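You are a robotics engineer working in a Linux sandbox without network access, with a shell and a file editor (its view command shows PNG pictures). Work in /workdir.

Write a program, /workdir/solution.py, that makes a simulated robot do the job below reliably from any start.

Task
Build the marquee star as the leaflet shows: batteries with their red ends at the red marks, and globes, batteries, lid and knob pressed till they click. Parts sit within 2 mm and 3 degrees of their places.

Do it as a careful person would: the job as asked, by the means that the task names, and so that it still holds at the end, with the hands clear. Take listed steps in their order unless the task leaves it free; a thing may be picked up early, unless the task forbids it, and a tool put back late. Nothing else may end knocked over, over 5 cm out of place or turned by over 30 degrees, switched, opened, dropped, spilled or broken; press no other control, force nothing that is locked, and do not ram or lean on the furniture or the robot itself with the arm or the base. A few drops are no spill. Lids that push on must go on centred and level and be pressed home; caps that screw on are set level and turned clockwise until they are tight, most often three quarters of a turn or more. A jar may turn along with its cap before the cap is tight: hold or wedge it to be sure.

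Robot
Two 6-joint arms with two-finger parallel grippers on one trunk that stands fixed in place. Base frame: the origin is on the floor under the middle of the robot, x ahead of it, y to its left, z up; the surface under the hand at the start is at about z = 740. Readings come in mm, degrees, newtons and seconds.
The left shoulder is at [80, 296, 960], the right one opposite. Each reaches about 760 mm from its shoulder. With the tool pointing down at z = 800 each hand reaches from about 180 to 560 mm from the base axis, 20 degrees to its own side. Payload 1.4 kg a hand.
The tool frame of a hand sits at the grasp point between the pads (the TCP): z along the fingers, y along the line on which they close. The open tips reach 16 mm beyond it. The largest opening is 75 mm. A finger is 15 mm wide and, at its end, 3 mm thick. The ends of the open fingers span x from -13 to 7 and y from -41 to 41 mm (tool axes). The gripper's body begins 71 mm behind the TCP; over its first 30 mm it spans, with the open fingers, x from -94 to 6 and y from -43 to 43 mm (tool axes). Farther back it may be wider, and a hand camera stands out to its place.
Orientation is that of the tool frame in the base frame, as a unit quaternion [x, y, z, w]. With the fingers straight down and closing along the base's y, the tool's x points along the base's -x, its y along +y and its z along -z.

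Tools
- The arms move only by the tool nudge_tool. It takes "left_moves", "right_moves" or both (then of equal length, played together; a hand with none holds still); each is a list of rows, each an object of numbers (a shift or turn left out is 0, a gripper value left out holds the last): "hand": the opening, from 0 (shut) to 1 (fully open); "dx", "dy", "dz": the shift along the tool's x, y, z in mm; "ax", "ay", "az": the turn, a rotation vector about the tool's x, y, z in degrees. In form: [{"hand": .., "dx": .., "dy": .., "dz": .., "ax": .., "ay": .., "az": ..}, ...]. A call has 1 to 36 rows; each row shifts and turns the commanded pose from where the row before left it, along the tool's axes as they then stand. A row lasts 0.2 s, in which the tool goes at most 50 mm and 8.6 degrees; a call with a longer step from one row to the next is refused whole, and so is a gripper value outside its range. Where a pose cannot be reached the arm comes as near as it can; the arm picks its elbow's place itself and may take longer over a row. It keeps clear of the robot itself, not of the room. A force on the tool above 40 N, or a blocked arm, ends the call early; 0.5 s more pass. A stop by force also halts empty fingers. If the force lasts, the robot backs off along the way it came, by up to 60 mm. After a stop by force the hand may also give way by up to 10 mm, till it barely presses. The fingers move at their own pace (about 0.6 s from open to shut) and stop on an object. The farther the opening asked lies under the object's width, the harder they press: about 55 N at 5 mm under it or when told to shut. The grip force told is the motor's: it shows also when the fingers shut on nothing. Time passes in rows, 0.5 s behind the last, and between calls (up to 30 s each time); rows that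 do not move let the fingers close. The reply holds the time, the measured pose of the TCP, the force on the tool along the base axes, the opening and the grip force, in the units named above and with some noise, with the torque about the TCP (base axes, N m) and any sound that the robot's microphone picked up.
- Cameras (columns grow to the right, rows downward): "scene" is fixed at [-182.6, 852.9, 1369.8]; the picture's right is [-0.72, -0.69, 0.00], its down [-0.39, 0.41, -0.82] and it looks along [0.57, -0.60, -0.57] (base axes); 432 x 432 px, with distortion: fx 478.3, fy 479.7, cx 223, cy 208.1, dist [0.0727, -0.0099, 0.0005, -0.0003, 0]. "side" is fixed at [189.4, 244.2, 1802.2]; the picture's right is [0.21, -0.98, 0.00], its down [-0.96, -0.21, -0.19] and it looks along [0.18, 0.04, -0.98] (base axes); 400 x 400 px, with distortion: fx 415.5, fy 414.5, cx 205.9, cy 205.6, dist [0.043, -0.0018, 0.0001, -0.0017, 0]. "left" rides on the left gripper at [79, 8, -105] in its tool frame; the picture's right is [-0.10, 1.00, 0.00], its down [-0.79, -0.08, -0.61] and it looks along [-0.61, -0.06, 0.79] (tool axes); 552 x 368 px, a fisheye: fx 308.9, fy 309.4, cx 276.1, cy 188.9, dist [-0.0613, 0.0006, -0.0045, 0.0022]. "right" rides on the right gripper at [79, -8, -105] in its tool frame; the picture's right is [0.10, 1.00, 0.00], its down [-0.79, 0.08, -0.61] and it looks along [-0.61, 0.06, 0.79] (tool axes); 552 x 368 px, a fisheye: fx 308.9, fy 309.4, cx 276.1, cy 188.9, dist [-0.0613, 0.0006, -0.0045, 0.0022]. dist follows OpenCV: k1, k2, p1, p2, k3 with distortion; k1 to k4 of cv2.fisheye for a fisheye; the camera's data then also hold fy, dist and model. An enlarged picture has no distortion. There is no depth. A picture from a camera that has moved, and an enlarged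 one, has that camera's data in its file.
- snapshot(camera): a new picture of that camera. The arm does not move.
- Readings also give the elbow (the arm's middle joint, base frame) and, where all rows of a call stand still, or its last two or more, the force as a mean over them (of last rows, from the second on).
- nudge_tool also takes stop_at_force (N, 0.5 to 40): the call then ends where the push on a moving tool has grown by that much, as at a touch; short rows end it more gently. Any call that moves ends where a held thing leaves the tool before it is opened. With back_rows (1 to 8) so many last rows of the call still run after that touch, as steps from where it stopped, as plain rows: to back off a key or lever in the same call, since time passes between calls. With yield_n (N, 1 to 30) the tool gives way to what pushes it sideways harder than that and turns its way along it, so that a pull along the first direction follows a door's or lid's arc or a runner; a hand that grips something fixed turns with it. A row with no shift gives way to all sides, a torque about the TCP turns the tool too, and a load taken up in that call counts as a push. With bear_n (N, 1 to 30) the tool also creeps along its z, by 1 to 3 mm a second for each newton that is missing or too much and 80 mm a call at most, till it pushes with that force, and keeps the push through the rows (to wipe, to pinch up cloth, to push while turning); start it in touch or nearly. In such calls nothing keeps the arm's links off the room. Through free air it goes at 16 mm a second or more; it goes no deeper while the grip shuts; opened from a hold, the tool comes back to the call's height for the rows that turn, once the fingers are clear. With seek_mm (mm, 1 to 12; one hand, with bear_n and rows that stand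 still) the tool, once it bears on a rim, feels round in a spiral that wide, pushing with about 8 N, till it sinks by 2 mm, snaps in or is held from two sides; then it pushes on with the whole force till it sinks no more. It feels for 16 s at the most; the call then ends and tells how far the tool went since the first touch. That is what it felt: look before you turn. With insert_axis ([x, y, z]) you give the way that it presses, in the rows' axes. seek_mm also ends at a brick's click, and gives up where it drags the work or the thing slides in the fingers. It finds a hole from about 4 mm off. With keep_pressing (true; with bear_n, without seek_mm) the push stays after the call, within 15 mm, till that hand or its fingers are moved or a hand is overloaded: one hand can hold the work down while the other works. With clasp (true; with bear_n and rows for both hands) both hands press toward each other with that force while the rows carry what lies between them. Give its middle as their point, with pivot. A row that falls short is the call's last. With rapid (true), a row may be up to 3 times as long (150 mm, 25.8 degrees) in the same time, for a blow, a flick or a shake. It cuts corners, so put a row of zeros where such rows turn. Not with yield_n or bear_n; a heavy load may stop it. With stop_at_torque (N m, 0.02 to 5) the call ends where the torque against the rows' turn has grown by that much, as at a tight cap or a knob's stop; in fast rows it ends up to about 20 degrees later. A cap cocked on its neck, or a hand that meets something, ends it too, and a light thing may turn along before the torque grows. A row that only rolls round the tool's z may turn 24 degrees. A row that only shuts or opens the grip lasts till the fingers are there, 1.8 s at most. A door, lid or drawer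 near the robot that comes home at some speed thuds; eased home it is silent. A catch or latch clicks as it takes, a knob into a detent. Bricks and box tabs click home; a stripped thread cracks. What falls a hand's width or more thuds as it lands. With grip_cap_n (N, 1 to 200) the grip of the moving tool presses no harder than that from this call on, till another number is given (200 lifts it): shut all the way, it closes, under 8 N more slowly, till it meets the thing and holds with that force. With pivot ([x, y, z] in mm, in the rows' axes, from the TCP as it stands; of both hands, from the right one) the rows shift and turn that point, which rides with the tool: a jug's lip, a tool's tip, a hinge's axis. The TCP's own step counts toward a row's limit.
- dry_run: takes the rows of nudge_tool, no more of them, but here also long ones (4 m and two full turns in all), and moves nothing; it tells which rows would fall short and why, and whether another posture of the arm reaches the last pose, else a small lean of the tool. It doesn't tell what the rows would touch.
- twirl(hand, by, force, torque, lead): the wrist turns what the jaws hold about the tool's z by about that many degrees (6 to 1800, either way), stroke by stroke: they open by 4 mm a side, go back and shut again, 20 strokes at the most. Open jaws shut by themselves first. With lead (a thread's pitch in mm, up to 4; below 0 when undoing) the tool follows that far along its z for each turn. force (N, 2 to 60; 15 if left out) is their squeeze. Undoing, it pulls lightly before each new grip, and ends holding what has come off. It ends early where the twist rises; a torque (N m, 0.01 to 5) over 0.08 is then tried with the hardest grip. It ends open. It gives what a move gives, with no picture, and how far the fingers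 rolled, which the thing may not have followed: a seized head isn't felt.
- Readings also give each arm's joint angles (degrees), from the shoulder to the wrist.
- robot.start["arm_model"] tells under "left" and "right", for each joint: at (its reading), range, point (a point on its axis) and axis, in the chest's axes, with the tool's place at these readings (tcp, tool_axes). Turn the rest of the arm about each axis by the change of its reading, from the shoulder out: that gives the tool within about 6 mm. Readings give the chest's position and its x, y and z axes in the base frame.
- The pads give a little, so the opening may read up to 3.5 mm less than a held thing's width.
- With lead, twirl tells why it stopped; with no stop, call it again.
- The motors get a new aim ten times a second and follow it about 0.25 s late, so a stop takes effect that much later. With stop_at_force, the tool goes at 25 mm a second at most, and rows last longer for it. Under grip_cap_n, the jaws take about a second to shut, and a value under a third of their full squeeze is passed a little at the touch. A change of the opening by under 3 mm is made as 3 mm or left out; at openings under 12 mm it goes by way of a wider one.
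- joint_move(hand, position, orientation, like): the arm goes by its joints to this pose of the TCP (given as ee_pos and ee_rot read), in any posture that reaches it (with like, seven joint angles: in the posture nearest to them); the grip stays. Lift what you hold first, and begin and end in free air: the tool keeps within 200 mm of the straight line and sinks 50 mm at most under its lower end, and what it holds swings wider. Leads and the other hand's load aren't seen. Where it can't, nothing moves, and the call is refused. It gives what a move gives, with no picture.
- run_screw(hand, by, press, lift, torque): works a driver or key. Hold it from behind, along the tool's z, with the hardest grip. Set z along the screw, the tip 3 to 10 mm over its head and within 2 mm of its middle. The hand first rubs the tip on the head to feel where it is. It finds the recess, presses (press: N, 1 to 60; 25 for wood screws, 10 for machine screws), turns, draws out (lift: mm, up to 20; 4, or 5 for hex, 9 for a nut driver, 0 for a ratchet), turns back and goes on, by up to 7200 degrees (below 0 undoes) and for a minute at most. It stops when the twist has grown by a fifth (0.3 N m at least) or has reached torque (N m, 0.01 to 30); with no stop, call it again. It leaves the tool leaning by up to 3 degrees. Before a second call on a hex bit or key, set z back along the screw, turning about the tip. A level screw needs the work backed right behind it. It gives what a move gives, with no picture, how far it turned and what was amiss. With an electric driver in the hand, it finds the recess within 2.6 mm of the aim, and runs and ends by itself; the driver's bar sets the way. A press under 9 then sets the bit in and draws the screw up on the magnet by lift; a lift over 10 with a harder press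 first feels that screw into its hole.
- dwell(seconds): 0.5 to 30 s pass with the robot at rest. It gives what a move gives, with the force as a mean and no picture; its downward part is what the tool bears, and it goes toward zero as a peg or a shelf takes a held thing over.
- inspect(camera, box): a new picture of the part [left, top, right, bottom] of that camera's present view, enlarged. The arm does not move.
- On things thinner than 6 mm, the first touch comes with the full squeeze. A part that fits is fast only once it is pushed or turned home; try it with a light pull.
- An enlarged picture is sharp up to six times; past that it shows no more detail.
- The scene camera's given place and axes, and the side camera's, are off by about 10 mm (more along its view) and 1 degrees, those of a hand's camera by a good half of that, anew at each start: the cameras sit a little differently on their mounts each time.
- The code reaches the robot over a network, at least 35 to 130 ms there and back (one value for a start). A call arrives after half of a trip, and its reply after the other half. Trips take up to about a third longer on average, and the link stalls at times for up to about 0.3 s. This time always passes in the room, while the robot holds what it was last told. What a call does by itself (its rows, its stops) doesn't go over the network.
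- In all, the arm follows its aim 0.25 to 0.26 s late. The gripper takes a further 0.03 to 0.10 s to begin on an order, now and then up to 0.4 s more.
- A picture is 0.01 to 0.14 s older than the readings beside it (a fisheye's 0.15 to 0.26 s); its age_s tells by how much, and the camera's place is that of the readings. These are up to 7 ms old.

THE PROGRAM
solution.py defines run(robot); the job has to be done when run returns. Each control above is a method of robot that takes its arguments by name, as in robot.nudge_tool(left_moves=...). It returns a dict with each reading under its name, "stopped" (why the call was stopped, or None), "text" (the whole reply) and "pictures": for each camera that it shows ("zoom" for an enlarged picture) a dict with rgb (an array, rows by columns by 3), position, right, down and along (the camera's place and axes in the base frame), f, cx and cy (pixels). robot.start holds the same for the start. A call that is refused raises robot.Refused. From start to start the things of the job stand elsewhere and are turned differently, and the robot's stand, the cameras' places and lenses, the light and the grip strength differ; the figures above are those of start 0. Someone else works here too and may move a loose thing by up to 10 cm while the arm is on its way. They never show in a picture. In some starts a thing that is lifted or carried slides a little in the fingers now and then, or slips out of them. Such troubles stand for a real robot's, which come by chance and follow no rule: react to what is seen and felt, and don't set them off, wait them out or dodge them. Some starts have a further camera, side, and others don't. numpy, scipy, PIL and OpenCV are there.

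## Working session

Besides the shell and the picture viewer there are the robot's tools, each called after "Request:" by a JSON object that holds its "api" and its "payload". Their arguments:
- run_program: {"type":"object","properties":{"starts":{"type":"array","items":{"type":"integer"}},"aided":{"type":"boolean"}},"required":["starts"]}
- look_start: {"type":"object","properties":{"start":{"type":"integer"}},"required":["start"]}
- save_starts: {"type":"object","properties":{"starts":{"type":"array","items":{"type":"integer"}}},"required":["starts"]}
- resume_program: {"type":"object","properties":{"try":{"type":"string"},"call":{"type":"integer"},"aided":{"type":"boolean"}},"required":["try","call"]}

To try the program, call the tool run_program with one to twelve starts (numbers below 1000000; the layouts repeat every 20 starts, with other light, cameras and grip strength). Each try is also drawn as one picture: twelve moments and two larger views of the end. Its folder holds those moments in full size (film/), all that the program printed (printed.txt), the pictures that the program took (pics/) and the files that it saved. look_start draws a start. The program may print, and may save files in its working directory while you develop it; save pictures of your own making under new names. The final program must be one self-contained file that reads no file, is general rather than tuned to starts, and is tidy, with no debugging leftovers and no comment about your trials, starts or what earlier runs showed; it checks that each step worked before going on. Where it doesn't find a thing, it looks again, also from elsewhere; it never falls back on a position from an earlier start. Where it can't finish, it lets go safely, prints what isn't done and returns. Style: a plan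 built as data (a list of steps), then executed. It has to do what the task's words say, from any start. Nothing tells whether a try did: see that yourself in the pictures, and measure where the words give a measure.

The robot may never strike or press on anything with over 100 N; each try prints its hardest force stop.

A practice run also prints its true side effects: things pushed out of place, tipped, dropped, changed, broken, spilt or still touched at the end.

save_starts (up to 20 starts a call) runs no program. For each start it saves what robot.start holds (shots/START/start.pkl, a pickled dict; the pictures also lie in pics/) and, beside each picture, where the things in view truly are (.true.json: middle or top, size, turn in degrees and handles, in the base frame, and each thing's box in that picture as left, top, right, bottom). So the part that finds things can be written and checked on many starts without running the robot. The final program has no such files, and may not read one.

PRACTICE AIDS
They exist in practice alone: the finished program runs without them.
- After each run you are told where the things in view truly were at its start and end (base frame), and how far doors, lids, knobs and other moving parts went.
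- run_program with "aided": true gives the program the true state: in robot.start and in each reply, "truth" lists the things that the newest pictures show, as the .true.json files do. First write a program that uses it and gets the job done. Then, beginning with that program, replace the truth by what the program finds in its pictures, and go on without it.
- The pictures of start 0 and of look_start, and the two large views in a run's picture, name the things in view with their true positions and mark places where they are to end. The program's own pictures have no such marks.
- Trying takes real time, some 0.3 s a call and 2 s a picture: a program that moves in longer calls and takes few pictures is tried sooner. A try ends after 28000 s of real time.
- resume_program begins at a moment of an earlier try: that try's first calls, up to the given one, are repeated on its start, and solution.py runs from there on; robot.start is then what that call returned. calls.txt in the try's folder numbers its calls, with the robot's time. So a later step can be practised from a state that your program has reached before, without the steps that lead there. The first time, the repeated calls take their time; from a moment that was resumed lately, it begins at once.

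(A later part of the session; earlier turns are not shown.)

```bash
cd /workdir && sed -n 1630,2013p solution.py
```

```text
            joints = lookouts(arm, self.ground())
            seen = sights(arm, joints, around(apply(self.board.place, BOARD_MARKS), 60)).mean(1)
            self.use(arm).travel(joints[np.argsort(-seen)[rank]], self.ground(), OPEN)
            fit = self.fit_board(arm)
            if fit.share > 0.65 and fit.length > 400:
                return self.move_board(fit.place)
        raise Trouble('the backboard is not in sight')

    def find_lost(self):
        """Look for each lost thing from where the hands are, then round where it was last, then everywhere."""
        while self.lost:
            thing = self.lost.pop()
            if thing is self.board:
                self.find_board()
                continue
            arm = min(self.arms, key=lambda arm: norm(arm.tool[:3, 3] - thing.position))
            self.examine(arm, [thing.kind])
            self.search([thing.kind], thing.position[:2], (60, 60), 3)
            self.search([thing.kind], thing.position[:2], (200, 250), 5)

    def seek(self, kind):
        """Look for a part all over the table. A pink globe may also have been taken for the knob."""
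        self.search([kind], [support.position[:2] for support in self.found(*SUPPORTS)], (170, 200), 8)
        if not self.loose(kind):
            for knob in self.loose(KNOB) if kind is PINK_GLOBE else []:
                self.forget(knob)
                self.lost.append(Thing(kind, knob.place))
            raise Trouble(f'no {kind.name} is in sight')

    def sight_part(self, arm, part, reach):
        """A part can only lie at certain heights; what it seems to lie off from them is the arm's error."""
        view, _ = arm.picture(around(apply(part.place, part.kind.points), reach + 6))
        guess = part.place
        for _ in range(2):
            fit = self.fit_resting(arm, (view, arm.camera), part.kind, guess, reach, [part])
            error = 0.0 if self.on_board(fit.place[:3, 3]) else self.level(part.kind, fit.place) - fit.place[2, 3]
            if fit.share < 0.5 or abs(arm.trim + error) > 10:
                break
            arm.trim, guess, reach = arm.trim + error, raised(fit.place, error), 3
            fit.place = guess
            if abs(error) < 2.5:
                break
        if not convincing(part.kind, fit, expected=True):
            self.forget(part)
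            raise Trouble(f'the {part.kind.name} is not where it was')
        part.place, part.necks = fit.place, fit.necks
        if part.kind is KNOB and part.place[2, 2] > 0.9:
            part.place = pose(part.position)

    def sight_load(self, arm, again=False):
        """See how the part sits in the fingers.

        Its distance from the camera is hard to see, and so is the knob's tilt. Where a part doesn't stand out,
        it is taken to sit as it did.
        """
        part, _ = arm.load
        kind, guess = part.kind, part.place
        shot = arm.picture(around(apply(guess, kind.points), 10))
        axes = swing(arm.tool[:3, 2], guess[:3, 3] - arm.camera[:3, 3]) @ arm.tool[:3, :3]
        spread = np.array([1, 0.6, 0.3, 1, 2, 1] if again and kind.small else [1.5, 0.6, 1.5, 2, 5, 2])
        spread[3:] *= 0.2 if kind is KNOB else 1
        fit = self.fit(arm, shot, kind.solids, guess, spread, 5, [part], axes)
        if fit.share < 0.65:
            pads = arm.tool @ pose([0, 0, 11])
            slipped = max((self.fit(arm, shot, kind.solids, raised(pads @ pose(R=ry(angle)) @ inv(pads) @ guess, -drop),
                                    [4, 1, 3, 4, 12, 4], 6, [part], axes) for angle in (-20, 0, 20) for drop in (0, 6)),
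                          key=lambda fit: fit.support)
            fit = slipped if slipped.share > max(fit.share + 0.15, 0.68) else fit
        if fit.share > 0.5:
            part.place, arm.load = fit.place, (part, inv(fit.place) @ arm.tool)

    def pick(self, part, leg):
        """Tells whether the part was taken; it is not if a close look calls for another plan."""
        arm, kind, take = leg.arm, part.kind, leg.take
        for reach in (9, 4, 4):
            self.hover(arm, take, leg.width + 25)
            self.sight_part(arm, part, reach)
            planned, take = take, aligned(kind, take, inv(leg.grasp), part.place)
            cost = strain(arm, take, leg.width + SLACK, self.ground(but=part), leg.spare - 1)
            if np.isinf(cost) or turn_between(leg.take, take) > 25:
                return False
            if close(planned, take, 9):
                break
        arm.settle(take, HOVER, 1.5, (0, 0, 12), leg.width + SLACK, again=12)
        grasp = inv(part.place) @ arm.tool @ pose([0, (inv(arm.tool) @ take)[1, 3], 0])
        arm.grip(0)
        if abs(arm.width + 1 - leg.width) > 3.5 or arm.width < EMPTY:
            raise Trouble(f'the fingers did not get hold of the {kind.name}')
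        arm.load, part.origin, part.pushed, part.necks = (part, grasp), arm.tool, 0, None
        arm.plumb(HOVER)
        return True

    def let_go(self, arm):
        arm.load = None
        arm.grip(arm.width + 1.5 + SLACK)
        arm.plumb(HOVER)

    def lower(self, arm, put):
        """From above a tool pose, bring the part down till it rests on something, and let it go."""
        part, grasp = arm.load
        point = inv(grasp)[:3, 3]
        arm.settle(raised(put, 7), HOVER - 7, 2.5, point, tries=2, limit=np.inf)
        arm.touch()
        self.let_go(arm)
        if part.kind in GLOBES and part.place[2, 2] > 0.9:
            part.place = pose(part.position - NECK_END * (part.place[:3, 2] - UP))
        if not self.on_board(part.position):
            part.place[2, 3] = self.level(part.kind, part.place)

    def set_down(self, leg):
        """Leave the part on its way, turned as nearly as can be as the next leg needs it."""
        arm, goal = leg.arm, leg.put @ inv(leg.grasp)
        self.hover(arm, leg.put)
        self.sight_load(arm)
        part, held = arm.load[0], inv(arm.load[1])
        change = untwist(inv(leg.put) @ aligned(part.kind, leg.put, held, goal))
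        options = [pose(goal[:3, 3], leg.put[:3, :3] @ turn(share * change[3:])) @ pose(-held[:3, 3])
                   for share in (1, 0.7, 0.35, 0)]
        costs = strain(arm, np.array(options), leg.width + SLACK, self.ground())
        self.lower(arm, options[np.argmin(np.minimum(costs, 99) + [3.1, 4, 5, 3 + 3 * np.isfinite(costs).any()])])

    def line_up(self, leg, step, put, attempt):
        """Bring the part to just above where it goes in. Gives the tool's pose at the seat, and the part's foot.

        The farther the arm reaches, the more it drifts outward on its way down, so it aims short by as much.
        """
        arm, kind, clear = leg.arm, step.kind, step.kind.entry + 4
        out, away = ((put[:3, 3] - origin) * [1, 1, 0] for origin in (SHOULDERS[arm.name], apply(put, SIGHT_LINE[0])))
        lead = rz(heading(away)) @ [*GUESSES[attempt], 0] - unit(out) * np.clip((norm(out) - 330) / 230, -0.3, 1)
        for look in range(4):
            self.sight_load(arm, look > 0)
            held = inv(arm.load[1])
            put = aligned(kind, put, held, shifted(self.board.place @ step.seat, lead))
            foot = apply(held, [0, 0, kind.points[:, 2].min()])
            cost = strain(arm, raised(put, step.loose), leg.width + SLACK, self.ground())
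            if np.isinf(cost) and not close(leg.put, put, 7):
                raise Trouble(f'the {kind.name} sits awkwardly in the hand')
            if look and norm(arm.miss(put, foot)[:2]) < 0.5 + 0.3 * look and turn_between(arm.tool, put) < 1.5:
                break
            arm.settle(raised(put, clear), 8 if look or attempt else HOVER - clear, 0.7, foot, limit=6)
        return put, foot

    def insert(self, leg, step):
        """Bring the part into its seat; if it comes to rest on a rim, lift it and aim anew."""
        arm, put, kind, clicks = leg.arm, leg.put, step.kind, leg.arm.clicks
        self.hover(arm, put)
        for attempt in range(len(GUESSES)):
            self.sight_board(arm)
            put, foot = self.line_up(leg, step, put, attempt)
            arm.plumb(step.loose - arm.miss(put, foot)[2] - 4 * (not kind.small))
            if step.loose:
                return
            arm.press(foot, PRESSES[:4 if step.clicks else 1], ceiling=apply(put, foot)[2] + 0.65 * kind.entry)
            height = arm.miss(put, foot)[2]
            if arm.clicks > clicks or height < 0.5 * kind.entry or (attempt > 1 and not step.clicks):
                return
            arm.plumb(kind.entry + 10 - height)
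        raise Trouble(f'the {kind.name} does not go in')

    def sight_seat(self, arm, part, step, height=0.0):
        """Look at a part that was let go at its seat. Gives how far it lies from that, across and in height.

        If the robot's stand hides it, it is taken to lie where it was let go.
        """
        self.sight_board(arm)
        seat = aligned(part.kind, part.place, np.eye(4), self.board.place @ step.seat)
        guess, across = raised(seat, height), 1.5 if part.kind.small else 3
        shot = arm.picture(around(apply(guess, part.kind.points), 14))
        fit = self.fit(arm, shot, part.kind.solids, guess, [across, across, 4, 4, 4, 4], 6, [part])
        hidden = fit.length < 1.5 * part.kind.radius
        if fit.share < 0.5 and not hidden:
            self.forget(part)
            raise Trouble(f'the {part.kind.name} is not at its seat')
        part.place = guess if hidden else fit.place
        off = inv(seat) @ part.place
        return norm(off[:2, 3]), (apply(off, part.kind.points) - part.kind.points)[:, 2].max()

    def mark_home(self, part, step, seat=None):
        nominal = aligned(part.kind, inv(self.board.place) @ part.place, np.eye(4), step.seat)
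        part.seat = nominal if seat is None else seat
        self.move_board(self.board.place)
        self.done.append(step)

    @contextlib.contextmanager
    def listening(self, arm, part, step):
        """Whatever else happens meanwhile, a part that is heard to click is home."""
        clicks = arm.clicks
        try:
            yield
        finally:
            if step.clicks and arm.clicks > clicks:
                arm.load = None
                self.mark_home(part, step)

    def lodged(self, step):
        """The part that lies loose in a step's seat and is worth a push, if there is one."""
        for part in self.loose(step.kind) if step.clicks else []:
            seat = aligned(part.kind, part.place, np.eye(4), self.board.place @ step.seat)
            if part.pushed < 4 and norm((part.position - seat[:3, 3])[:2]) < 5 and turn_between(seat, part.place) < 20:
                return part

    def push_home(self, part, step):
        """Press on a part with the shut fingertips, as plumb as can be.

        Without a click it is home only if it lies right in its seat after one such push, and bears a second.
        """
        kind, seat, ground = part.kind, self.board.place @ step.seat, self.ground(but=part)
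        tools = (seat @ kind.twins[:, None] @ kind.pushes).reshape(-1, 4, 4)
        part.pushed += 1
        arm, tool = easiest(self.arms, tools, 0, ground, 100 * (1 + tools[:, 2, 2]))
        rise = np.clip(part.position[2] - seat[2, 3], 0, kind.entry)
        arm.failures.append(tool)
        self.hover(arm, raised(tool, rise), OPEN)
        across, height = self.sight_seat(arm, part, step, rise)
        if across > 5:
            raise Trouble(f'the {kind.name} lies beside its seat')
        top = shifted(tool, part.position - seat[:3, 3])
        with self.listening(arm, part, step):
            arm.settle(raised(top, 4), HOVER - 4, 1, TIP, 0)
            arm.plumb(-6)
            borne = arm.press(TIP, PRESSES[1:], floor=apply(top, TIP)[2] - height - 6)
        if borne and part.pushed > 1 and across < 2 and height < 1.5 and step not in self.done:
            self.mark_home(part, step)
        if step in self.done:
            arm.failures.pop()
        arm.plumb(HOVER)

    def finish(self, leg, step):
        """Put the held part in and let it go. A part that doesn't click is measured where it lies."""
        arm, (part, _) = leg.arm, leg.arm.load
        with self.listening(arm, part, step):
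            self.insert(leg, step)
            self.let_go(arm)
        if not step.clicks:
            arm.approach(arm.tool, 9, width=OPEN)
            across, height = self.sight_seat(arm, part, step)
            if across > 2 or height > 4:
                raise Trouble(f'the {part.kind.name} lies {across:.1f} mm beside and {height:.1f} mm above its seat')
            self.mark_home(part, step, levelled(inv(self.board.place) @ part.place, step.seat[2, 3]))

    def make_room(self, lack):
        """Draw the backboard away from the robot's stand, by the globe that is farthest from it."""
        globe = max((t for t in self.seated() if t.kind in GLOBES), key=lambda t: t.position[0])
        ground, shift = self.ground(but=globe), np.array([lack, 0, 0])
        round_ball = globe.kind.grasps[globe.kind.widths == 2 * BALL]
        tools = (globe.place @ globe.kind.twins[:, None] @ round_ball).reshape(-1, 4, 4)
        arm, tool = easiest(self.arms, tools, 2 * BALL + SLACK, ground)
        grasp = inv(self.board.place) @ tool
        self.hover(arm, tool, OPEN)
        self.sight_board(arm)
        arm.settle(self.board.place @ grasp, HOVER, 1.5, (0, 0, 12), 2 * BALL + SLACK, again=12)
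        arm.grip(0)
        start = arm.tool[:3, 3]
        if abs(arm.width + 1 - 2 * BALL) < 3.5:
            arm.slide(shift)
        self.move_board(shifted(self.board.place, (arm.tool[:3, 3] - start) * [1, 1, 0]))
        self.drawn += max(arm.tool[0, 3] - start[0], 5)
        self.let_go(arm)
        self.hover(arm, self.board.place @ grasp, OPEN)
        self.sight_board(arm)

    def clear_hands(self):
        """After trouble: put back what is still held, and get the hands up."""
        for arm in self.arms:
            if arm.load and arm.width < EMPTY:
                self.forget(arm.load[0])
                arm.load = None
            low = self.ground().gaps(arm.tool[None], hand_points(arm.width), (10,))[0][0] < 18
            if low and not arm.load:
                self.let_go(arm)
            elif arm.load:
                arm.plumb(HOVER * (0.2 + 0.8 * low))
                self.hover(arm, arm.load[0].origin)
                self.lower(arm, arm.load[0].origin)

    def advance(self, step):
        """Take a step's part one leg further on its way."""
        if self.lodged(step):
            return self.push_home(self.lodged(step), step)
        lack = min(ELBOW_ROOM - apply(self.board.place, [*SLOTS[2], 0])[0], FARTHEST_DRAW - self.drawn)
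        if step.kind in (BATTERY, LID, KNOB) and lack > 12:
            return self.make_room(lack)
        if not self.loose(step.kind):
            self.seek(step.kind)
        seat, parts = raised(self.board.place @ step.seat, step.loose), self.strays(step.kind) or self.loose(step.kind)
        for spare in (1, 0.3, -1):
            legs = {part: first_leg(self.arms, self.things, part, seat, spare) for part in parts}
            part = min(legs, key=lambda part: legs[part].cost)
            leg = legs[part]
            if np.isfinite(leg.cost):
                break
        if not np.isfinite(leg.cost):
            self.forget(part)
            raise Trouble(f'no hand can get at the {step.kind.name}')
        if step.kind is LINER:      # once it is in the hand, it hides the backboard from the camera
            self.hover(leg.arm, leg.put, OPEN)
            self.sight_board(leg.arm)
        leg.arm.failures.append(leg.take)
        if self.pick(part, leg):
            leg.arm.failures[-1] = leg.put
            if leg.last:
                self.finish(leg, step)
            else:
                self.set_down(leg)
            leg.arm.failures.pop()

    def carry_out(self, steps):
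        """Do one of some steps whose order is free, and give it. After trouble the next one has its turn, but
        a part that has strayed onto the backboard comes first."""
        count = len(self.done)
        for _ in range(24):
            try:
                self.clear_hands()
                self.find_lost()
                steps.sort(key=lambda step: (not self.lodged(step), not self.strays(step.kind)))
                self.advance(steps[0])
            except Trouble as trouble:
                print(f'{steps[0].title}: {trouble}')
                steps = steps[1:] + steps[:1]
            if len(self.done) > count:
                return self.done[-1]
        raise Trouble('it takes too many tries')

    def withdraw(self):
        self.clear_hands()
        self.use(None)


def persist(title, action):
    """Try something up to three times, and tell whether it worked."""
    for _ in range(3):
        try:
            action()
            return True
        except Trouble as trouble:
            print(f'{title}: {trouble}')
    return False


# ----------------------------------------------------------------------------
# The plan, in the leaflet's order. Seats are given in the backboard's frame
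# ----------------------------------------------------------------------------

@dataclass(eq=False)
class Step:
    """Within a stage the order is free. A part with a loose height is let go that high above its seat, and then
    pushed home with the fingertips."""
    stage: int
    title: str
    kind: Kind
    seat: np.ndarray
    clicks: bool = True
    loose: float = 0.0


PLAN = [
    Step(1, 'glitter liner over the sockets', LINER, pose([0, 0, 11.4]), clicks=False),
    Step(2, 'rim round the liner', RIM, pose([0, 0, 5]), clicks=False),
    Step(3, 'white globe at the top', WHITE_GLOBE, pose([*SOCKETS[0], 31.5])),
    Step(3, 'pink globe on the left', PINK_GLOBE, pose([*SOCKETS[1], 31.5])),
    Step(3, 'pink globe on the right', PINK_GLOBE, pose([*SOCKETS[2], 31.5])),
    Step(3, 'white globe at the lower left', WHITE_GLOBE, pose([*SOCKETS[3], 31.5])),
    Step(3, 'white globe at the lower right', WHITE_GLOBE, pose([*SOCKETS[4], 31.5])),
    Step(4, 'middle battery', BATTERY, pose([*SLOTS[1], 14.5]), loose=8),
    Step(4, 'upper battery', BATTERY, pose([*SLOTS[0], 14.5]), loose=8),
    Step(4, 'lower battery', BATTERY, pose([*SLOTS[2], 14.5]), loose=8),
    Step(5, 'battery lid', LID, pose([*SLOTS[1], 16])),
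    Step(6, 'dimmer knob', KNOB, pose([*SHAFT, 11.2])),
]


def run(robot):
    builder, to_do = Builder(robot), list(PLAN)
    try:
        if not persist('looking round', builder.survey):
            raise Trouble('the things cannot be made out')
        while to_do:
            step = builder.carry_out([step for step in to_do if step.stage == to_do[0].stage])
            to_do.remove(step)
            print(f'done: {step.title}')
    except Exception as trouble:      # whatever it is, the hands must still let go
        print(f'stopped: {trouble}')
        print('not done: ' + ', '.join(step.title for step in to_do))
    persist('withdrawing', builder.withdraw)
```

Request:
{"api": "run_program", "payload": {"starts": [400,402,404,406,407,408,409,410,418,423,437,451]}}

```text
start 400: the program ran to its end; ended at 1148 s after 510 calls; force stops 0; side effects: none; picture: runs/039_start400/film.png
truly, at the start (base frame, mm): star backboard middle [445.0, 291.0, 751.0], turned -96.0 degrees; glitter liner middle [444.0, 577.0, 775.0], turned -83.0 degrees; star rim middle [445.0, 577.0, 759.0], turned -83.0 degrees; white globe middle [502.0, 121.0, 758.0], turned 145.0 degrees; pink globe middle [514.0, 41.0, 758.0], turned -167.0 degrees; white globe middle [557.0, -65.0, 758.0], turned -52.0 degrees; white globe middle [472.0, 50.0, 761.0], turned -89.0 degrees; pink globe middle [454.0, -2.0, 758.0], turned 62.0 degrees; battery middle [333.0, 72.0, 760.0], turned -89.0 degrees; battery middle [377.0, 73.0, 760.0], turned -89.0 degrees; battery middle [421.0, 74.0, 760.0], turned -89.0 degrees; battery lid middle [356.0, -42.0, 755.0], turned -89.0 degrees; dimmer knob middle [408.0, -34.0, 754.0], turned -69.0 degrees; globe tray middle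 [433.0, 14.0, 749.0], turned -89.0 degrees; folded teal t-shirt middle [630.0, -355.0, 771.0], turned -89.0 degrees; folded teal t-shirt middle [640.0, -351.0, 750.0], turned -91.0 degrees
truly, at the end (base frame, mm): star backboard middle [445.0, 290.0, 751.0], turned -96.0 degrees; glitter liner middle [463.0, 294.0, 760.0], turned 48.0 degrees; star rim middle [463.0, 295.0, 758.0], turned 48.0 degrees; white globe middle [431.0, 324.0, 769.0], turned 32.0 degrees; pink globe middle [493.0, 337.0, 769.0], turned 104.0 degrees; white globe middle [424.0, 261.0, 769.0], turned -168.0 degrees; white globe middle [525.0, 282.0, 769.0], turned 122.0 degrees; pink globe middle [482.0, 235.0, 769.0], turned -19.0 degrees; battery middle [328.0, 317.0, 754.0], turned -96.0 degrees; battery middle [346.0, 315.0, 754.0], turned -96.0 degrees; battery middle [364.0, 313.0, 754.0], turned -96.0 degrees; battery lid middle [346.0, 315.0, 765.0], turned 84.0 degrees; dimmer knob middle [340.0, 255.0, 759.0], turned 73.0 degrees; star tray middle [439.0, 577.0, 753.0], turned -83.0 degrees
done: glitter liner over the sockets
done: rim round the liner
done: white globe at the top
done: pink globe on the left
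done: pink globe on the right
done: white globe at the lower left
done: white globe at the lower right
done: middle battery
done: upper battery
done: lower battery
done: battery lid
done: dimmer knob

start 402: the program ran to its end; ended at 1253 s after 488 calls; force stops 0; side effects: none; picture: runs/039_start402/film.png
truly, at the start (base frame, mm): star backboard middle [458.0, 93.0, 751.0], turned -94.0 degrees; glitter liner middle [430.0, 366.0, 775.0], turned -97.0 degrees; star rim middle [431.0, 366.0, 759.0], turned -97.0 degrees; white globe middle [502.0, -97.0, 758.0], turned 119.0 degrees; pink globe middle [509.0, -123.0, 758.0], turned -59.0 degrees; white globe middle [566.0, -335.0, 752.0], turned -103.0 degrees; white globe middle [485.0, -145.0, 761.0], turned -86.0 degrees; pink globe middle [489.0, -215.0, 761.0], turned -86.0 degrees; battery middle [345.0, -129.0, 760.0], turned -86.0 degrees; battery middle [389.0, -126.0, 760.0], turned -86.0 degrees; battery middle [433.0, -123.0, 760.0], turned -86.0 degrees; battery lid middle [359.0, -221.0, 755.0], turned -50.0 degrees; dimmer knob middle [427.0, -216.0, 754.0], turned 171.0 degrees; globe tray middle [447.0, -183.0, 749.0], turned -86.0 degrees; star tray middle [426.0, 366.0, 753.0], turned -97.0 degrees
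truly, at the end (base frame, mm): star backboard middle [458.0, 93.0, 751.0], turned -94.0 degrees; glitter liner middle [476.0, 97.0, 760.0], turned 50.0 degrees; star rim middle [475.0, 86.0, 758.0], turned 122.0 degrees; white globe middle [438.0, 63.0, 769.0], turned 99.0 degrees; pink globe middle [497.0, 39.0, 769.0], turned -105.0 degrees; white globe middle [443.0, 126.0, 769.0], turned 106.0 degrees; white globe middle [538.0, 87.0, 769.0], turned -171.0 degrees; pink globe middle [504.0, 141.0, 769.0], turned -144.0 degrees; battery middle [358.0, 114.0, 754.0], turned -94.0 degrees; battery middle [340.0, 116.0, 754.0], turned -94.0 degrees; battery middle [376.0, 113.0, 754.0], turned -94.0 degrees; battery lid middle [358.0, 114.0, 765.0], turned 86.0 degrees; dimmer knob middle [354.0, 54.0, 759.0], turned 35.0 degrees; star tray middle [426.0, 366.0, 753.0], turned -97.0 degrees; globe tray middle [447.0, -183.0, 749.0], turned -86.0 degrees
done: glitter liner over the sockets
done: rim round the liner
done: white globe at the top
done: pink globe on the left
pink globe on the right: the pink globe is not where it was
done: white globe at the lower left
done: pink globe on the right
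done: white globe at the lower right
done: middle battery
done: upper battery
done: lower battery
done: battery lid
done: dimmer knob

start 404: the program ran to its end; ended at 1062 s after 460 calls; force stops 0; side effects: none; picture: runs/039_start404/film.png
truly, at the start (base frame, mm): star backboard middle [446.0, 241.0, 751.0], turned -90.0 degrees; glitter liner middle [435.0, 532.0, 775.0], turned -101.0 degrees; star rim middle [436.0, 532.0, 759.0], turned -101.0 degrees; white globe middle [492.0, 0.0, 758.0], turned -103.0 degrees; pink globe middle [547.0, -9.0, 758.0], turned -163.0 degrees; white globe middle [535.0, -162.0, 758.0], turned 102.0 degrees; white globe middle [471.0, -38.0, 761.0], turned -88.0 degrees; pink globe middle [473.0, -108.0, 761.0], turned -88.0 degrees; battery middle [331.0, -17.0, 760.0], turned -88.0 degrees; battery middle [375.0, -15.0, 760.0], turned -88.0 degrees; battery middle [419.0, -14.0, 760.0], turned -88.0 degrees; battery lid middle [356.0, -131.0, 755.0], turned -88.0 degrees; dimmer knob middle [450.0, -151.0, 754.0], turned -88.0 degrees; globe tray middle [432.0, -74.0, 749.0], turned -88.0 degrees; star tray middle [431.0, 533.0, 753.0], turned -101.0 degrees; marquee leaflet middle [737.0, 242.0, 873.0], turned -94.0 degrees
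truly, at the end (base frame, mm): star backboard middle [446.0, 240.0, 751.0], turned -90.0 degrees; glitter liner middle [464.0, 246.0, 760.0], turned 55.0 degrees; star rim middle [482.0, 241.0, 758.0], turned -89.0 degrees; white globe middle [428.0, 272.0, 769.0], turned -23.0 degrees; pink globe middle [489.0, 189.0, 769.0], turned -59.0 degrees; white globe middle [429.0, 209.0, 769.0], turned -160.0 degrees; white globe middle [526.0, 241.0, 769.0], turned -142.0 degrees; pink globe middle [488.0, 292.0, 769.0], turned -62.0 degrees; battery middle [327.0, 253.0, 754.0], turned -89.0 degrees; battery middle [363.0, 254.0, 754.0], turned -90.0 degrees; battery middle [345.0, 254.0, 761.0], turned -90.0 degrees; battery lid middle [356.0, -131.0, 755.0], turned -88.0 degrees; dimmer knob middle [450.0, -151.0, 754.0], turned -88.0 degrees; star tray middle [431.0, 533.0, 753.0], turned -101.0 degrees
done: glitter liner over the sockets
done: rim round the liner
done: white globe at the top
done: pink globe on the left
done: pink globe on the right
done: white globe at the lower left
done: white globe at the lower right
middle battery: no hand can get there
middle battery: no hand can get there
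middle battery: no hand can get there
middle battery: no hand can get there
done: upper battery
middle battery: no hand can get there
middle battery: no hand can get there
middle battery: no hand can get there
middle battery: no hand can get there
done: lower battery
middle battery: no hand can get there
middle battery: no hand can get there
middle battery: no hand can get there
middle battery: no hand can get there
middle battery: no hand can get there
middle battery: no hand can get there
middle battery: no hand can get there
middle battery: no hand can get there
middle battery: no hand can get there
middle battery: no hand can get there
middle battery: no hand can get there
middle battery: no hand can get there
middle battery: no hand can get there
middle battery: no hand can get there
middle battery: no hand can get there
middle battery: no hand can get there
middle battery: no hand can get there
middle battery: no hand can get there
middle battery: no hand can get there
stopped: it takes too many tries
not done: middle battery, battery lid, dimmer knob

start 406: the program ran to its end; ended at 1243 s after 469 calls; force stops 0; side effects: none; picture: runs/039_start406/film.png
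truly, at the start (base frame, mm): star backboard middle [511.0, 83.0, 751.0], turned -85.0 degrees; glitter liner middle [450.0, 387.0, 781.0], turned -72.0 degrees; star rim middle [437.0, 365.0, 759.0], turned 71.0 degrees; white globe middle [561.0, -114.0, 761.0], turned -79.0 degrees; pink globe middle [545.0, -189.0, 758.0], turned 29.0 degrees; white globe middle [616.0, -233.0, 759.0], turned -134.0 degrees; white globe middle [514.0, -135.0, 758.0], turned 57.0 degrees; pink globe middle [495.0, -291.0, 758.0], turned 141.0 degrees; battery middle [373.0, -160.0, 760.0], turned -79.0 degrees; battery middle [416.0, -152.0, 760.0], turned -79.0 degrees; battery middle [459.0, -143.0, 760.0], turned -79.0 degrees; battery lid middle [406.0, -263.0, 755.0], turned 87.0 degrees; dimmer knob middle [465.0, -239.0, 754.0], turned -115.0 degrees; globe tray middle [481.0, -200.0, 749.0], turned -79.0 degrees; star tray middle [461.0, 377.0, 753.0], turned -91.0 degrees
truly, at the end (base frame, mm): star backboard middle [510.0, 83.0, 751.0], turned -85.0 degrees; glitter liner middle [545.0, 87.0, 760.0], turned -85.0 degrees; star rim middle [538.0, 96.0, 758.0], turned -13.0 degrees; white globe middle [589.0, 91.0, 769.0], turned -106.0 degrees; pink globe middle [557.0, 36.0, 769.0], turned 176.0 degrees; white globe middle [495.0, 50.0, 769.0], turned 22.0 degrees; white globe middle [489.0, 113.0, 769.0], turned -159.0 degrees; pink globe middle [547.0, 139.0, 769.0], turned 89.0 degrees; battery middle [426.0, 90.0, 754.0], turned -83.0 degrees; battery middle [390.0, 86.0, 754.0], turned -84.0 degrees; battery middle [408.0, 88.0, 754.0], turned -86.0 degrees; battery lid middle [408.0, 88.0, 765.0], turned 95.0 degrees; dimmer knob middle [413.0, 28.0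, 759.0], turned 103.0 degrees; star tray middle [461.0, 377.0, 753.0], turned -91.0 degrees
done: glitter liner over the sockets
done: rim round the liner
done: white globe at the top
done: pink globe on the left
done: pink globe on the right
done: white globe at the lower left
done: white globe at the lower right
done: middle battery
done: upper battery
done: lower battery
done: battery lid
done: dimmer knob

start 407: the program ran to its end; ended at 981 s after 424 calls; force stops 0; side effects: none; picture: runs/039_start407/film.png
truly, at the start (base frame, mm): star backboard middle [454.0, 292.0, 751.0], turned -80.0 degrees; glitter liner middle [438.0, 594.0, 781.0], turned -83.0 degrees; star rim middle [395.0, 580.0, 759.0], turned 169.0 degrees; white globe middle [529.0, 69.0, 758.0], turned -58.0 degrees; pink globe middle [576.0, 26.0, 758.0], turned -7.0 degrees; white globe middle [572.0, -76.0, 758.0], turned 15.0 degrees; white globe middle [488.0, 124.0, 758.0], turned -34.0 degrees; pink globe middle [469.0, -16.0, 758.0], turned -34.0 degrees; battery middle [360.0, 75.0, 760.0], turned -91.0 degrees; battery middle [404.0, 75.0, 760.0], turned -91.0 degrees; battery middle [448.0, 74.0, 760.0], turned -91.0 degrees; battery lid middle [379.0, -40.0, 755.0], turned -91.0 degrees; dimmer knob middle [433.0, -78.0, 754.0], turned -45.0 degrees; globe tray middle [458.0, 13.0, 749.0], turned -91.0 degrees; folded teal t-shirt middle [630.0, -355.0, 771.0], turned -89.0 degrees; folded teal t-shirt middle [640.0, -351.0, 750.0], turned -91.0 degrees
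truly, at the end (base frame, mm): star backboard middle [453.0, 293.0, 751.0], turned -81.0 degrees; glitter liner middle [469.0, 301.0, 760.0], turned 64.0 degrees; star rim middle [483.0, 287.0, 758.0], turned -153.0 degrees; white globe middle [531.0, 306.0, 769.0], turned -130.0 degrees; pink globe middle [503.0, 249.0, 769.0], turned -89.0 degrees; white globe middle [440.0, 258.0, 769.0], turned 12.0 degrees; white globe middle [430.0, 321.0, 769.0], turned -175.0 degrees; pink globe middle [486.0, 350.0, 769.0], turned 72.0 degrees; battery middle [368.0, 293.0, 755.0], turned -81.0 degrees; battery middle [350.0, 290.0, 754.0], turned -81.0 degrees; battery middle [333.0, 287.0, 755.0], turned -80.0 degrees; battery lid middle [351.0, 290.0, 765.0], turned -81.0 degrees; dimmer knob middle [360.0, 231.0, 759.0], turned -79.0 degrees; star tray middle [416.0, 596.0, 753.0], turned -91.0 degrees
done: glitter liner over the sockets
done: rim round the liner
done: white globe at the top
done: pink globe on the left
done: pink globe on the right
done: white globe at the lower left
done: white globe at the lower right
done: middle battery
done: upper battery
done: lower battery
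battery lid: the lid is not where it was
done: battery lid
done: dimmer knob

start 408: the program ran to its end; ended at 1015 s after 432 calls; force stops 0; side effects: none; picture: runs/039_start408/film.png
truly, at the start (base frame, mm): star backboard middle [498.0, 290.0, 751.0], turned -90.0 degrees; glitter liner middle [462.0, 555.0, 775.0], turned -91.0 degrees; star rim middle [463.0, 555.0, 759.0], turned -91.0 degrees; white globe middle [607.0, 36.0, 758.0], turned 83.0 degrees; pink globe middle [579.0, -3.0, 761.0], turned -95.0 degrees; white globe middle [543.0, -76.0, 758.0], turned -154.0 degrees; white globe middle [531.0, 21.0, 758.0], turned 154.0 degrees; pink globe middle [488.0, -24.0, 758.0], turned -104.0 degrees; battery middle [391.0, 74.0, 760.0], turned -95.0 degrees; battery middle [435.0, 70.0, 760.0], turned -95.0 degrees; battery middle [479.0, 66.0, 760.0], turned -95.0 degrees; battery lid middle [402.0, -42.0, 755.0], turned -95.0 degrees; dimmer knob middle [470.0, -68.0, 754.0], turned -95.0 degrees; globe tray middle [484.0, 6.0, 749.0], turned -95.0 degrees; star tray middle [457.0, 555.0, 753.0], turned -91.0 degrees
truly, at the end (base frame, mm): star backboard middle [497.0, 290.0, 751.0], turned -90.0 degrees; glitter liner middle [515.0, 296.0, 760.0], turned 54.0 degrees; star rim middle [534.0, 290.0, 758.0], turned -90.0 degrees; white globe middle [479.0, 259.0, 769.0], turned 121.0 degrees; pink globe middle [540.0, 342.0, 769.0], turned -90.0 degrees; white globe middle [577.0, 291.0, 769.0], turned 129.0 degrees; white globe middle [479.0, 322.0, 769.0], turned -150.0 degrees; pink globe middle [540.0, 239.0, 769.0], turned 142.0 degrees; battery middle [396.0, 304.0, 754.0], turned -90.0 degrees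; battery middle [414.0, 304.0, 754.0], turned -90.0 degrees; battery middle [378.0, 304.0, 754.0], turned -91.0 degrees; battery lid middle [396.0, 304.0, 765.0], turned -90.0 degrees; dimmer knob middle [396.0, 244.0, 759.0], turned -150.0 degrees; star tray middle [457.0, 555.0, 753.0], turned -91.0 degrees
done: glitter liner over the sockets
done: rim round the liner
done: white globe at the top
done: pink globe on the left
done: pink globe on the right
done: white globe at the lower left
done: white globe at the lower right
done: middle battery
done: upper battery
done: lower battery
done: battery lid
done: dimmer knob

start 409: the program ran to its end; ended at 1051 s after 429 calls; force stops 0; side effects: none; picture: runs/039_start409/film.png
truly, at the start (base frame, mm): star backboard middle [367.0, 160.0, 751.0], turned -95.0 degrees; glitter liner middle [388.0, 444.0, 775.0], turned -81.0 degrees; star rim middle [388.0, 444.0, 759.0], turned -81.0 degrees; white globe middle [463.0, -26.0, 758.0], turned -92.0 degrees; pink globe middle [482.0, -98.0, 758.0], turned 84.0 degrees; white globe middle [464.0, -182.0, 758.0], turned -29.0 degrees; white globe middle [438.0, -99.0, 761.0], turned -89.0 degrees; pink globe middle [434.0, -225.0, 758.0], turned -7.0 degrees; battery middle [299.0, -75.0, 760.0], turned -89.0 degrees; battery middle [343.0, -75.0, 760.0], turned -89.0 degrees; battery middle [387.0, -74.0, 760.0], turned -89.0 degrees; battery lid middle [313.0, -166.0, 755.0], turned -54.0 degrees; dimmer knob middle [394.0, -131.0, 754.0], turned 86.0 degrees; folded teal t-shirt middle [580.0, -505.0, 771.0], turned -89.0 degrees; folded teal t-shirt middle [590.0, -501.0, 750.0], turned -91.0 degrees; globe tray middle [398.0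, -134.0, 749.0], turned -89.0 degrees
truly, at the end (base frame, mm): star backboard middle [367.0, 159.0, 751.0], turned -95.0 degrees; glitter liner middle [384.0, 152.0, 760.0], turned 121.0 degrees; star rim middle [385.0, 164.0, 758.0], turned 50.0 degrees; white globe middle [347.0, 129.0, 769.0], turned -146.0 degrees; pink globe middle [405.0, 104.0, 769.0], turned -74.0 degrees; white globe middle [352.0, 192.0, 769.0], turned -67.0 degrees; white globe middle [447.0, 153.0, 769.0], turned -138.0 degrees; pink globe middle [414.0, 207.0, 769.0], turned 66.0 degrees; battery middle [267.0, 181.0, 754.0], turned -96.0 degrees; battery middle [285.0, 179.0, 754.0], turned -95.0 degrees; battery middle [249.0, 182.0, 754.0], turned -94.0 degrees; battery lid middle [267.0, 181.0, 765.0], turned 85.0 degrees; dimmer knob middle [263.0, 121.0, 759.0], turned 42.0 degrees; star tray middle [383.0, 443.0, 753.0], turned -81.0 degrees; folded teal t-shirt middle [580.0, -505.0, 771.0], turned -89.0 degrees; folded teal t-shirt middle [590.0, -501.0, 750.0], turned -91.0 degrees
done: glitter liner over the sockets
done: rim round the liner
done: white globe at the top
done: pink globe on the left
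done: pink globe on the right
done: white globe at the lower left
done: white globe at the lower right
done: middle battery
done: upper battery
done: lower battery
done: battery lid
done: dimmer knob

start 410: the program ran to its end; ended at 1042 s after 427 calls; force stops 0; side effects: none; picture: runs/039_start410/film.png
truly, at the start (base frame, mm): star backboard middle [421.0, 180.0, 751.0], turned -93.0 degrees; glitter liner middle [390.0, 449.0, 781.0], turned -80.0 degrees; star rim middle [368.0, 474.0, 759.0], turned 14.0 degrees; white globe middle [498.0, -8.0, 758.0], turned 79.0 degrees; pink globe middle [486.0, -108.0, 761.0], turned -94.0 degrees; white globe middle [459.0, -187.0, 758.0], turned -91.0 degrees; white globe middle [446.0, -36.0, 758.0], turned 141.0 degrees; pink globe middle [445.0, -110.0, 758.0], turned 89.0 degrees; battery middle [296.0, -36.0, 760.0], turned -94.0 degrees; battery middle [340.0, -38.0, 760.0], turned -94.0 degrees; battery middle [384.0, -41.0, 760.0], turned -94.0 degrees; battery lid middle [310.0, -152.0, 755.0], turned -94.0 degrees; dimmer knob middle [389.0, -126.0, 754.0], turned 87.0 degrees; globe tray middle [391.0, -102.0, 749.0], turned -94.0 degrees; star tray middle [385.0, 447.0, 753.0], turned -87.0 degrees; marquee leaflet middle [690.0, 180.0, 873.0], turned -88.0 degrees
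truly, at the end (base frame, mm): star backboard middle [420.0, 181.0, 751.0], turned -93.0 degrees; glitter liner middle [456.0, 179.0, 760.0], turned -93.0 degrees; star rim middle [437.0, 174.0, 758.0], turned 123.0 degrees; white globe middle [401.0, 150.0, 769.0], turned 50.0 degrees; pink globe middle [465.0, 230.0, 769.0], turned -71.0 degrees; white globe middle [404.0, 214.0, 769.0], turned 65.0 degrees; white globe middle [500.0, 177.0, 769.0], turned -16.0 degrees; pink globe middle [460.0, 127.0, 769.0], turned 161.0 degrees; battery middle [320.0, 200.0, 754.0], turned -94.0 degrees; battery middle [338.0, 199.0, 754.0], turned -94.0 degrees; battery middle [302.0, 201.0, 754.0], turned -92.0 degrees; battery lid middle [320.0, 200.0, 765.0], turned -93.0 degrees; dimmer knob middle [317.0, 141.0, 759.0], turned 136.0 degrees; star tray middle [385.0, 447.0, 753.0], turned -87.0 degrees; folded teal t-shirt middle [580.0, -455.0, 771.0], turned -89.0 degrees; folded teal t-shirt middle [590.0, -451.0, 750.0], turned -91.0 degrees
done: glitter liner over the sockets
done: rim round the liner
done: white globe at the top
done: pink globe on the left
done: pink globe on the right
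done: white globe at the lower left
done: white globe at the lower right
done: middle battery
done: upper battery
lower battery: the battery is not where it was
done: lower battery
done: battery lid
dimmer knob: the knob is not where it was
done: dimmer knob

start 418: the program ran to its end; ended at 1229 s after 506 calls; force stops 0; side effects: none; picture: runs/039_start418/film.png
truly, at the start (base frame, mm): star backboard middle [364.0, 195.0, 751.0], turned -85.0 degrees; glitter liner middle [376.0, 487.0, 781.0], turned -98.0 degrees; star rim middle [346.0, 500.0, 759.0], turned 153.0 degrees; white globe middle [493.0, -5.0, 758.0], turned 121.0 degrees; pink globe middle [571.0, -151.0, 752.0], turned 53.0 degrees; white globe middle [494.0, -211.0, 758.0], turned 156.0 degrees; white globe middle [430.0, -23.0, 758.0], turned 85.0 degrees; pink globe middle [429.0, -112.0, 758.0], turned 2.0 degrees; battery middle [294.0, -27.0, 760.0], turned -96.0 degrees; battery middle [338.0, -32.0, 760.0], turned -96.0 degrees; battery middle [382.0, -36.0, 760.0], turned -96.0 degrees; battery lid middle [302.0, -143.0, 755.0], turned -96.0 degrees; dimmer knob middle [370.0, -171.0, 754.0], turned -96.0 degrees; globe tray middle [386.0, -97.0, 749.0], turned -96.0 degrees; marquee leaflet middle [667.0, 182.0, 873.0], turned -87.0 degrees; star tray middle [372.0, 494.0, 753.0], turned -92.0 degrees
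truly, at the end (base frame, mm): star backboard middle [363.0, 195.0, 751.0], turned -85.0 degrees; glitter liner middle [381.0, 202.0, 760.0], turned 59.0 degrees; star rim middle [392.0, 207.0, 758.0], turned -13.0 degrees; white globe middle [348.0, 161.0, 769.0], turned -33.0 degrees; pink globe middle [410.0, 147.0, 769.0], turned 68.0 degrees; white globe middle [343.0, 225.0, 769.0], turned 9.0 degrees; white globe middle [443.0, 202.0, 769.0], turned -7.0 degrees; pink globe middle [401.0, 249.0, 769.0], turned -115.0 degrees; battery middle [261.0, 200.0, 754.0], turned -85.0 degrees; battery middle [279.0, 201.0, 754.0], turned -84.0 degrees; battery middle [243.0, 198.0, 754.0], turned -85.0 degrees; battery lid middle [261.0, 200.0, 765.0], turned -85.0 degrees; dimmer knob middle [266.0, 140.0, 759.0], turned -95.0 degrees; star tray middle [372.0, 494.0, 753.0], turned -92.0 degrees; folded teal t-shirt middle [580.0, -455.0, 771.0], turned -89.0 degrees; folded teal t-shirt middle [590.0, -451.0, 750.0], turned -91.0 degrees
done: glitter liner over the sockets
done: rim round the liner
done: white globe at the top
done: pink globe on the left
done: pink globe on the right
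done: white globe at the lower left
done: white globe at the lower right
done: middle battery
done: upper battery
done: lower battery
done: battery lid
done: dimmer knob

start 423: the program ran to its end; ended at 1557 s after 652 calls; force stops 0; side effects: none; picture: runs/039_start423/film.png
truly, at the start (base frame, mm): star backboard middle [468.0, 95.0, 751.0], turned -90.0 degrees; glitter liner middle [477.0, 374.0, 781.0], turned -77.0 degrees; star rim middle [489.0, 380.0, 759.0], turned -124.0 degrees; white globe middle [608.0, -108.0, 758.0], turned 151.0 degrees; pink globe middle [589.0, -163.0, 758.0], turned 88.0 degrees; white globe middle [565.0, -358.0, 753.0], turned -13.0 degrees; white globe middle [553.0, -105.0, 758.0], turned 138.0 degrees; pink globe middle [528.0, -205.0, 758.0], turned -132.0 degrees; battery middle [396.0, -135.0, 760.0], turned -90.0 degrees; battery middle [440.0, -135.0, 760.0], turned -90.0 degrees; battery middle [484.0, -135.0, 760.0], turned -90.0 degrees; battery lid middle [404.0, -233.0, 755.0], turned 14.0 degrees; dimmer knob middle [472.0, -222.0, 754.0], turned 98.0 degrees; globe tray middle [495.0, -195.0, 749.0], turned -90.0 degrees; star tray middle [474.0, 374.0, 753.0], turned -82.0 degrees
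truly, at the end (base frame, mm): star backboard middle [467.0, 94.0, 751.0], turned -90.0 degrees; glitter liner middle [495.0, 86.0, 760.0], turned -162.0 degrees; star rim middle [503.0, 94.0, 758.0], turned -90.0 degrees; white globe middle [449.0, 126.0, 769.0], turned 4.0 degrees; pink globe middle [510.0, 43.0, 769.0], turned 129.0 degrees; white globe middle [449.0, 63.0, 769.0], turned -7.0 degrees; white globe middle [547.0, 94.0, 769.0], turned 29.0 degrees; pink globe middle [510.0, 146.0, 769.0], turned 32.0 degrees; battery middle [348.0, 109.0, 754.0], turned -90.0 degrees; battery middle [384.0, 109.0, 754.0], turned -89.0 degrees; battery middle [366.0, 109.0, 754.0], turned -89.0 degrees; battery lid middle [366.0, 109.0, 765.0], turned 90.0 degrees; dimmer knob middle [366.0, 49.0, 759.0], turned 66.0 degrees; star tray middle [474.0, 374.0, 753.0], turned -82.0 degrees
done: glitter liner over the sockets
done: rim round the liner
done: white globe at the top
done: pink globe on the left
done: pink globe on the right
done: white globe at the lower left
white globe at the lower right: no white globe is in sight
done: white globe at the lower right
done: middle battery
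done: upper battery
done: lower battery
done: battery lid
done: dimmer knob

start 437: the program ran to its end; ended at 1192 s after 496 calls; force stops 0; side effects: none; picture: runs/039_start437/film.png
truly, at the start (base frame, mm): star backboard middle [321.0, 223.0, 751.0], turned -94.0 degrees; glitter liner middle [315.0, 501.0, 775.0], turned -88.0 degrees; star rim middle [316.0, 501.0, 759.0], turned -88.0 degrees; white globe middle [462.0, 69.0, 758.0], turned 72.0 degrees; pink globe middle [513.0, -47.0, 752.0], turned -155.0 degrees; white globe middle [533.0, -120.0, 752.0], turned 121.0 degrees; white globe middle [397.0, 16.0, 758.0], turned 93.0 degrees; pink globe middle [392.0, -37.0, 758.0], turned 77.0 degrees; battery middle [246.0, 15.0, 760.0], turned -90.0 degrees; battery middle [290.0, 15.0, 760.0], turned -90.0 degrees; battery middle [334.0, 15.0, 760.0], turned -90.0 degrees; battery lid middle [257.0, -94.0, 755.0], turned 101.0 degrees; dimmer knob middle [323.0, -104.0, 754.0], turned 51.0 degrees; folded teal t-shirt middle [530.0, -405.0, 771.0], turned -89.0 degrees; folded teal t-shirt middle [540.0, -401.0, 750.0], turned -91.0 degrees; globe tray middle [345.0, -45.0, 749.0], turned -90.0 degrees
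truly, at the end (base frame, mm): star backboard middle [345.0, 223.0, 751.0], turned -95.0 degrees; glitter liner middle [363.0, 227.0, 760.0], turned 49.0 degrees; star rim middle [375.0, 230.0, 758.0], turned -23.0 degrees; white globe middle [324.0, 193.0, 769.0], turned -64.0 degrees; pink globe middle [392.0, 271.0, 769.0], turned 23.0 degrees; white globe middle [424.0, 216.0, 769.0], turned -109.0 degrees; white globe middle [330.0, 257.0, 769.0], turned -148.0 degrees; pink globe middle [383.0, 169.0, 769.0], turned -82.0 degrees; battery middle [227.0, 248.0, 754.0], turned -95.0 degrees; battery middle [245.0, 246.0, 754.0], turned -95.0 degrees; battery middle [263.0, 245.0, 754.0], turned -94.0 degrees; battery lid middle [245.0, 246.0, 765.0], turned 85.0 degrees; dimmer knob middle [240.0, 187.0, 759.0], turned 149.0 degrees; star tray middle [311.0, 501.0, 753.0], turned -88.0 degrees; folded teal t-shirt middle [530.0, -405.0, 771.0], turned -89.0 degrees; folded teal t-shirt middle [540.0, -401.0, 750.0], turned -91.0 degrees
done: glitter liner over the sockets
done: rim round the liner
done: white globe at the top
done: pink globe on the left
done: pink globe on the right
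done: white globe at the lower left
done: white globe at the lower right
done: middle battery
done: upper battery
done: lower battery
done: battery lid
done: dimmer knob

start 451: the program ran to its end; ended at 1185 s after 472 calls; force stops 0; side effects: none; picture: runs/039_start451/film.png
truly, at the start (base frame, mm): star backboard middle [420.0, 49.0, 751.0], turned -98.0 degrees; glitter liner middle [439.0, 369.0, 781.0], turned -103.0 degrees; star rim middle [410.0, 365.0, 759.0], turned 80.0 degrees; white globe middle [542.0, -136.0, 758.0], turned -139.0 degrees; pink globe middle [530.0, -226.0, 761.0], turned -90.0 degrees; white globe middle [595.0, -309.0, 752.0], turned -30.0 degrees; white globe middle [481.0, -160.0, 758.0], turned 139.0 degrees; pink globe middle [494.0, -286.0, 758.0], turned -133.0 degrees; battery middle [336.0, -165.0, 760.0], turned -90.0 degrees; battery middle [380.0, -165.0, 760.0], turned -90.0 degrees; battery middle [424.0, -165.0, 760.0], turned -90.0 degrees; battery lid middle [359.0, -294.0, 755.0], turned -102.0 degrees; dimmer knob middle [432.0, -322.0, 754.0], turned -109.0 degrees; globe tray middle [435.0, -225.0, 749.0], turned -90.0 degrees; star tray middle [435.0, 372.0, 753.0], turned -103.0 degrees; folded teal t-shirt middle [630.0, -555.0, 771.0], turned -89.0 degrees
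truly, at the end (base frame, mm): star backboard middle [421.0, 49.0, 751.0], turned -98.0 degrees; glitter liner middle [448.0, 36.0, 760.0], turned -170.0 degrees; star rim middle [437.0, 39.0, 758.0], turned 118.0 degrees; white globe middle [500.0, 37.0, 769.0], turned -45.0 degrees; pink globe middle [470.0, 94.0, 769.0], turned -68.0 degrees; white globe middle [398.0, 20.0, 769.0], turned -44.0 degrees; white globe middle [407.0, 82.0, 769.0], turned 138.0 degrees; pink globe middle [455.0, -8.0, 769.0], turned 164.0 degrees; battery middle [304.0, 79.0, 754.0], turned -98.0 degrees; battery middle [322.0, 76.0, 754.0], turned -97.0 degrees; battery middle [340.0, 74.0, 754.0], turned -98.0 degrees; battery lid middle [322.0, 76.0, 765.0], turned -98.0 degrees; dimmer knob middle [314.0, 17.0, 759.0], turned -69.0 degrees; star tray middle [435.0, 372.0, 753.0], turned -103.0 degrees; globe tray middle [435.0, -225.0, 749.0], turned -90.0 degrees; folded teal t-shirt middle [630.0, -555.0, 771.0], turned -89.0 degrees
done: glitter liner over the sockets
rim round the liner: the rim is not where it was
done: rim round the liner
done: white globe at the top
done: pink globe on the left
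done: pink globe on the right
done: white globe at the lower left
done: white globe at the lower right
done: middle battery
done: upper battery
done: lower battery
done: battery lid
done: dimmer knob
```

```bash
cd /workdir && D=runs/039_start404 && sed -n 1,125p $D/calls.txt | awk '{printf "%s:%s ", $1, substr($4,1,4)} END {print ""}' && ls $D/pics | grep png | head -80 | tr '\n' ' '
```

```text
1:snap 2:insp 3:nudg 4:nudg 5:insp 6:nudg 7:insp 8:insp 9:nudg 10:insp 11:insp 12:nudg 13:insp 14:nudg 15:insp 16:nudg 17:insp 18:nudg 19:nudg 20:insp 21:nudg 22:insp 23:insp 24:nudg 25:insp 26:insp 27:nudg 28:insp 29:insp 30:nudg 31:insp 32:nudg 33:insp 34:nudg 35:nudg 36:snap 37:nudg 38:snap 39:insp 40:nudg 41:snap 42:insp 43:insp 44:nudg 45:snap 46:insp 47:nudg 48:snap 49:insp 50:insp 51:insp 52:insp 53:insp 54:insp 55:insp 56:insp 57:insp 58:insp 59:insp 60:insp 61:insp 62:insp 63:insp 64:insp 65:insp 66:nudg 67:nudg 68:snap 69:insp 70:insp 71:insp 72:insp 73:insp 74:insp 75:insp 76:insp 77:nudg 78:nudg 79:snap 80:insp 81:insp 82:insp 83:nudg 84:snap 85:nudg 86:insp 87:nudg 88:insp 89:nudg 90:nudg 91:nudg 92:nudg 93:nudg 94:insp 95:insp 96:nudg 97:nudg 98:nudg 99:insp 100:nudg 101:nudg 102:nudg 103:nudg 104:nudg 105:nudg 106:insp 107:insp 108:nudg 109:insp 110:nudg 111:nudg 112:nudg 113:nudg 114:insp 115:insp 116:nudg 117:nudg 118:nudg 119:insp 120:nudg 121:nudg 122:nudg 123:nudg 124:nudg 125:nudg 
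000_left.png 000_right.png 000_scene.png 000_side.png 001_left.png 002_zoom.png 006_zoom.png 009_zoom.png 010_zoom.png 013_zoom.png 014_zoom.png 017_zoom.png 020_zoom.png 023_zoom.png 027_zoom.png 030_zoom.png 031_zoom.png 034_zoom.png 035_zoom.png 038_zoom.png 039_zoom.png 042_zoom.png 044_zoom.png 049_left.png 051_left.png 052_zoom.png 055_left.png 056_zoom.png 057_zoom.png 059_left.png 060_zoom.png 063_left.png 064_zoom.png 065_zoom.png 066_zoom.png 068_zoom.png 069_zoom.png 070_zoom.png 071_zoom.png 072_zoom.png 073_zoom.png 074_zoom.png 075_zoom.png 076_zoom.png 077_zoom.png 078_zoom.png 079_zoom.png 081_zoom.png 082_zoom.png 086_right.png 087_zoom.png 088_zoom.png 089_zoom.png 091_zoom.png 092_zoom.png 093_zoom.png 094_zoom.png 095_zoom.png 099_left.png 100_zoom.png 102_zoom.png 103_zoom.png 105_left.png 108_zoom.png 110_zoom.png 118_zoom.png 119_zoom.png 124_zoom.png 132_zoom.png 133_zoom.png 135_zoom.png 141_zoom.png 142_zoom.png 147_zoom.png 154_zoom.png 155_left.png 156_zoom.png 157_zoom.png 160_zoom.png 165_zoom.png 
```

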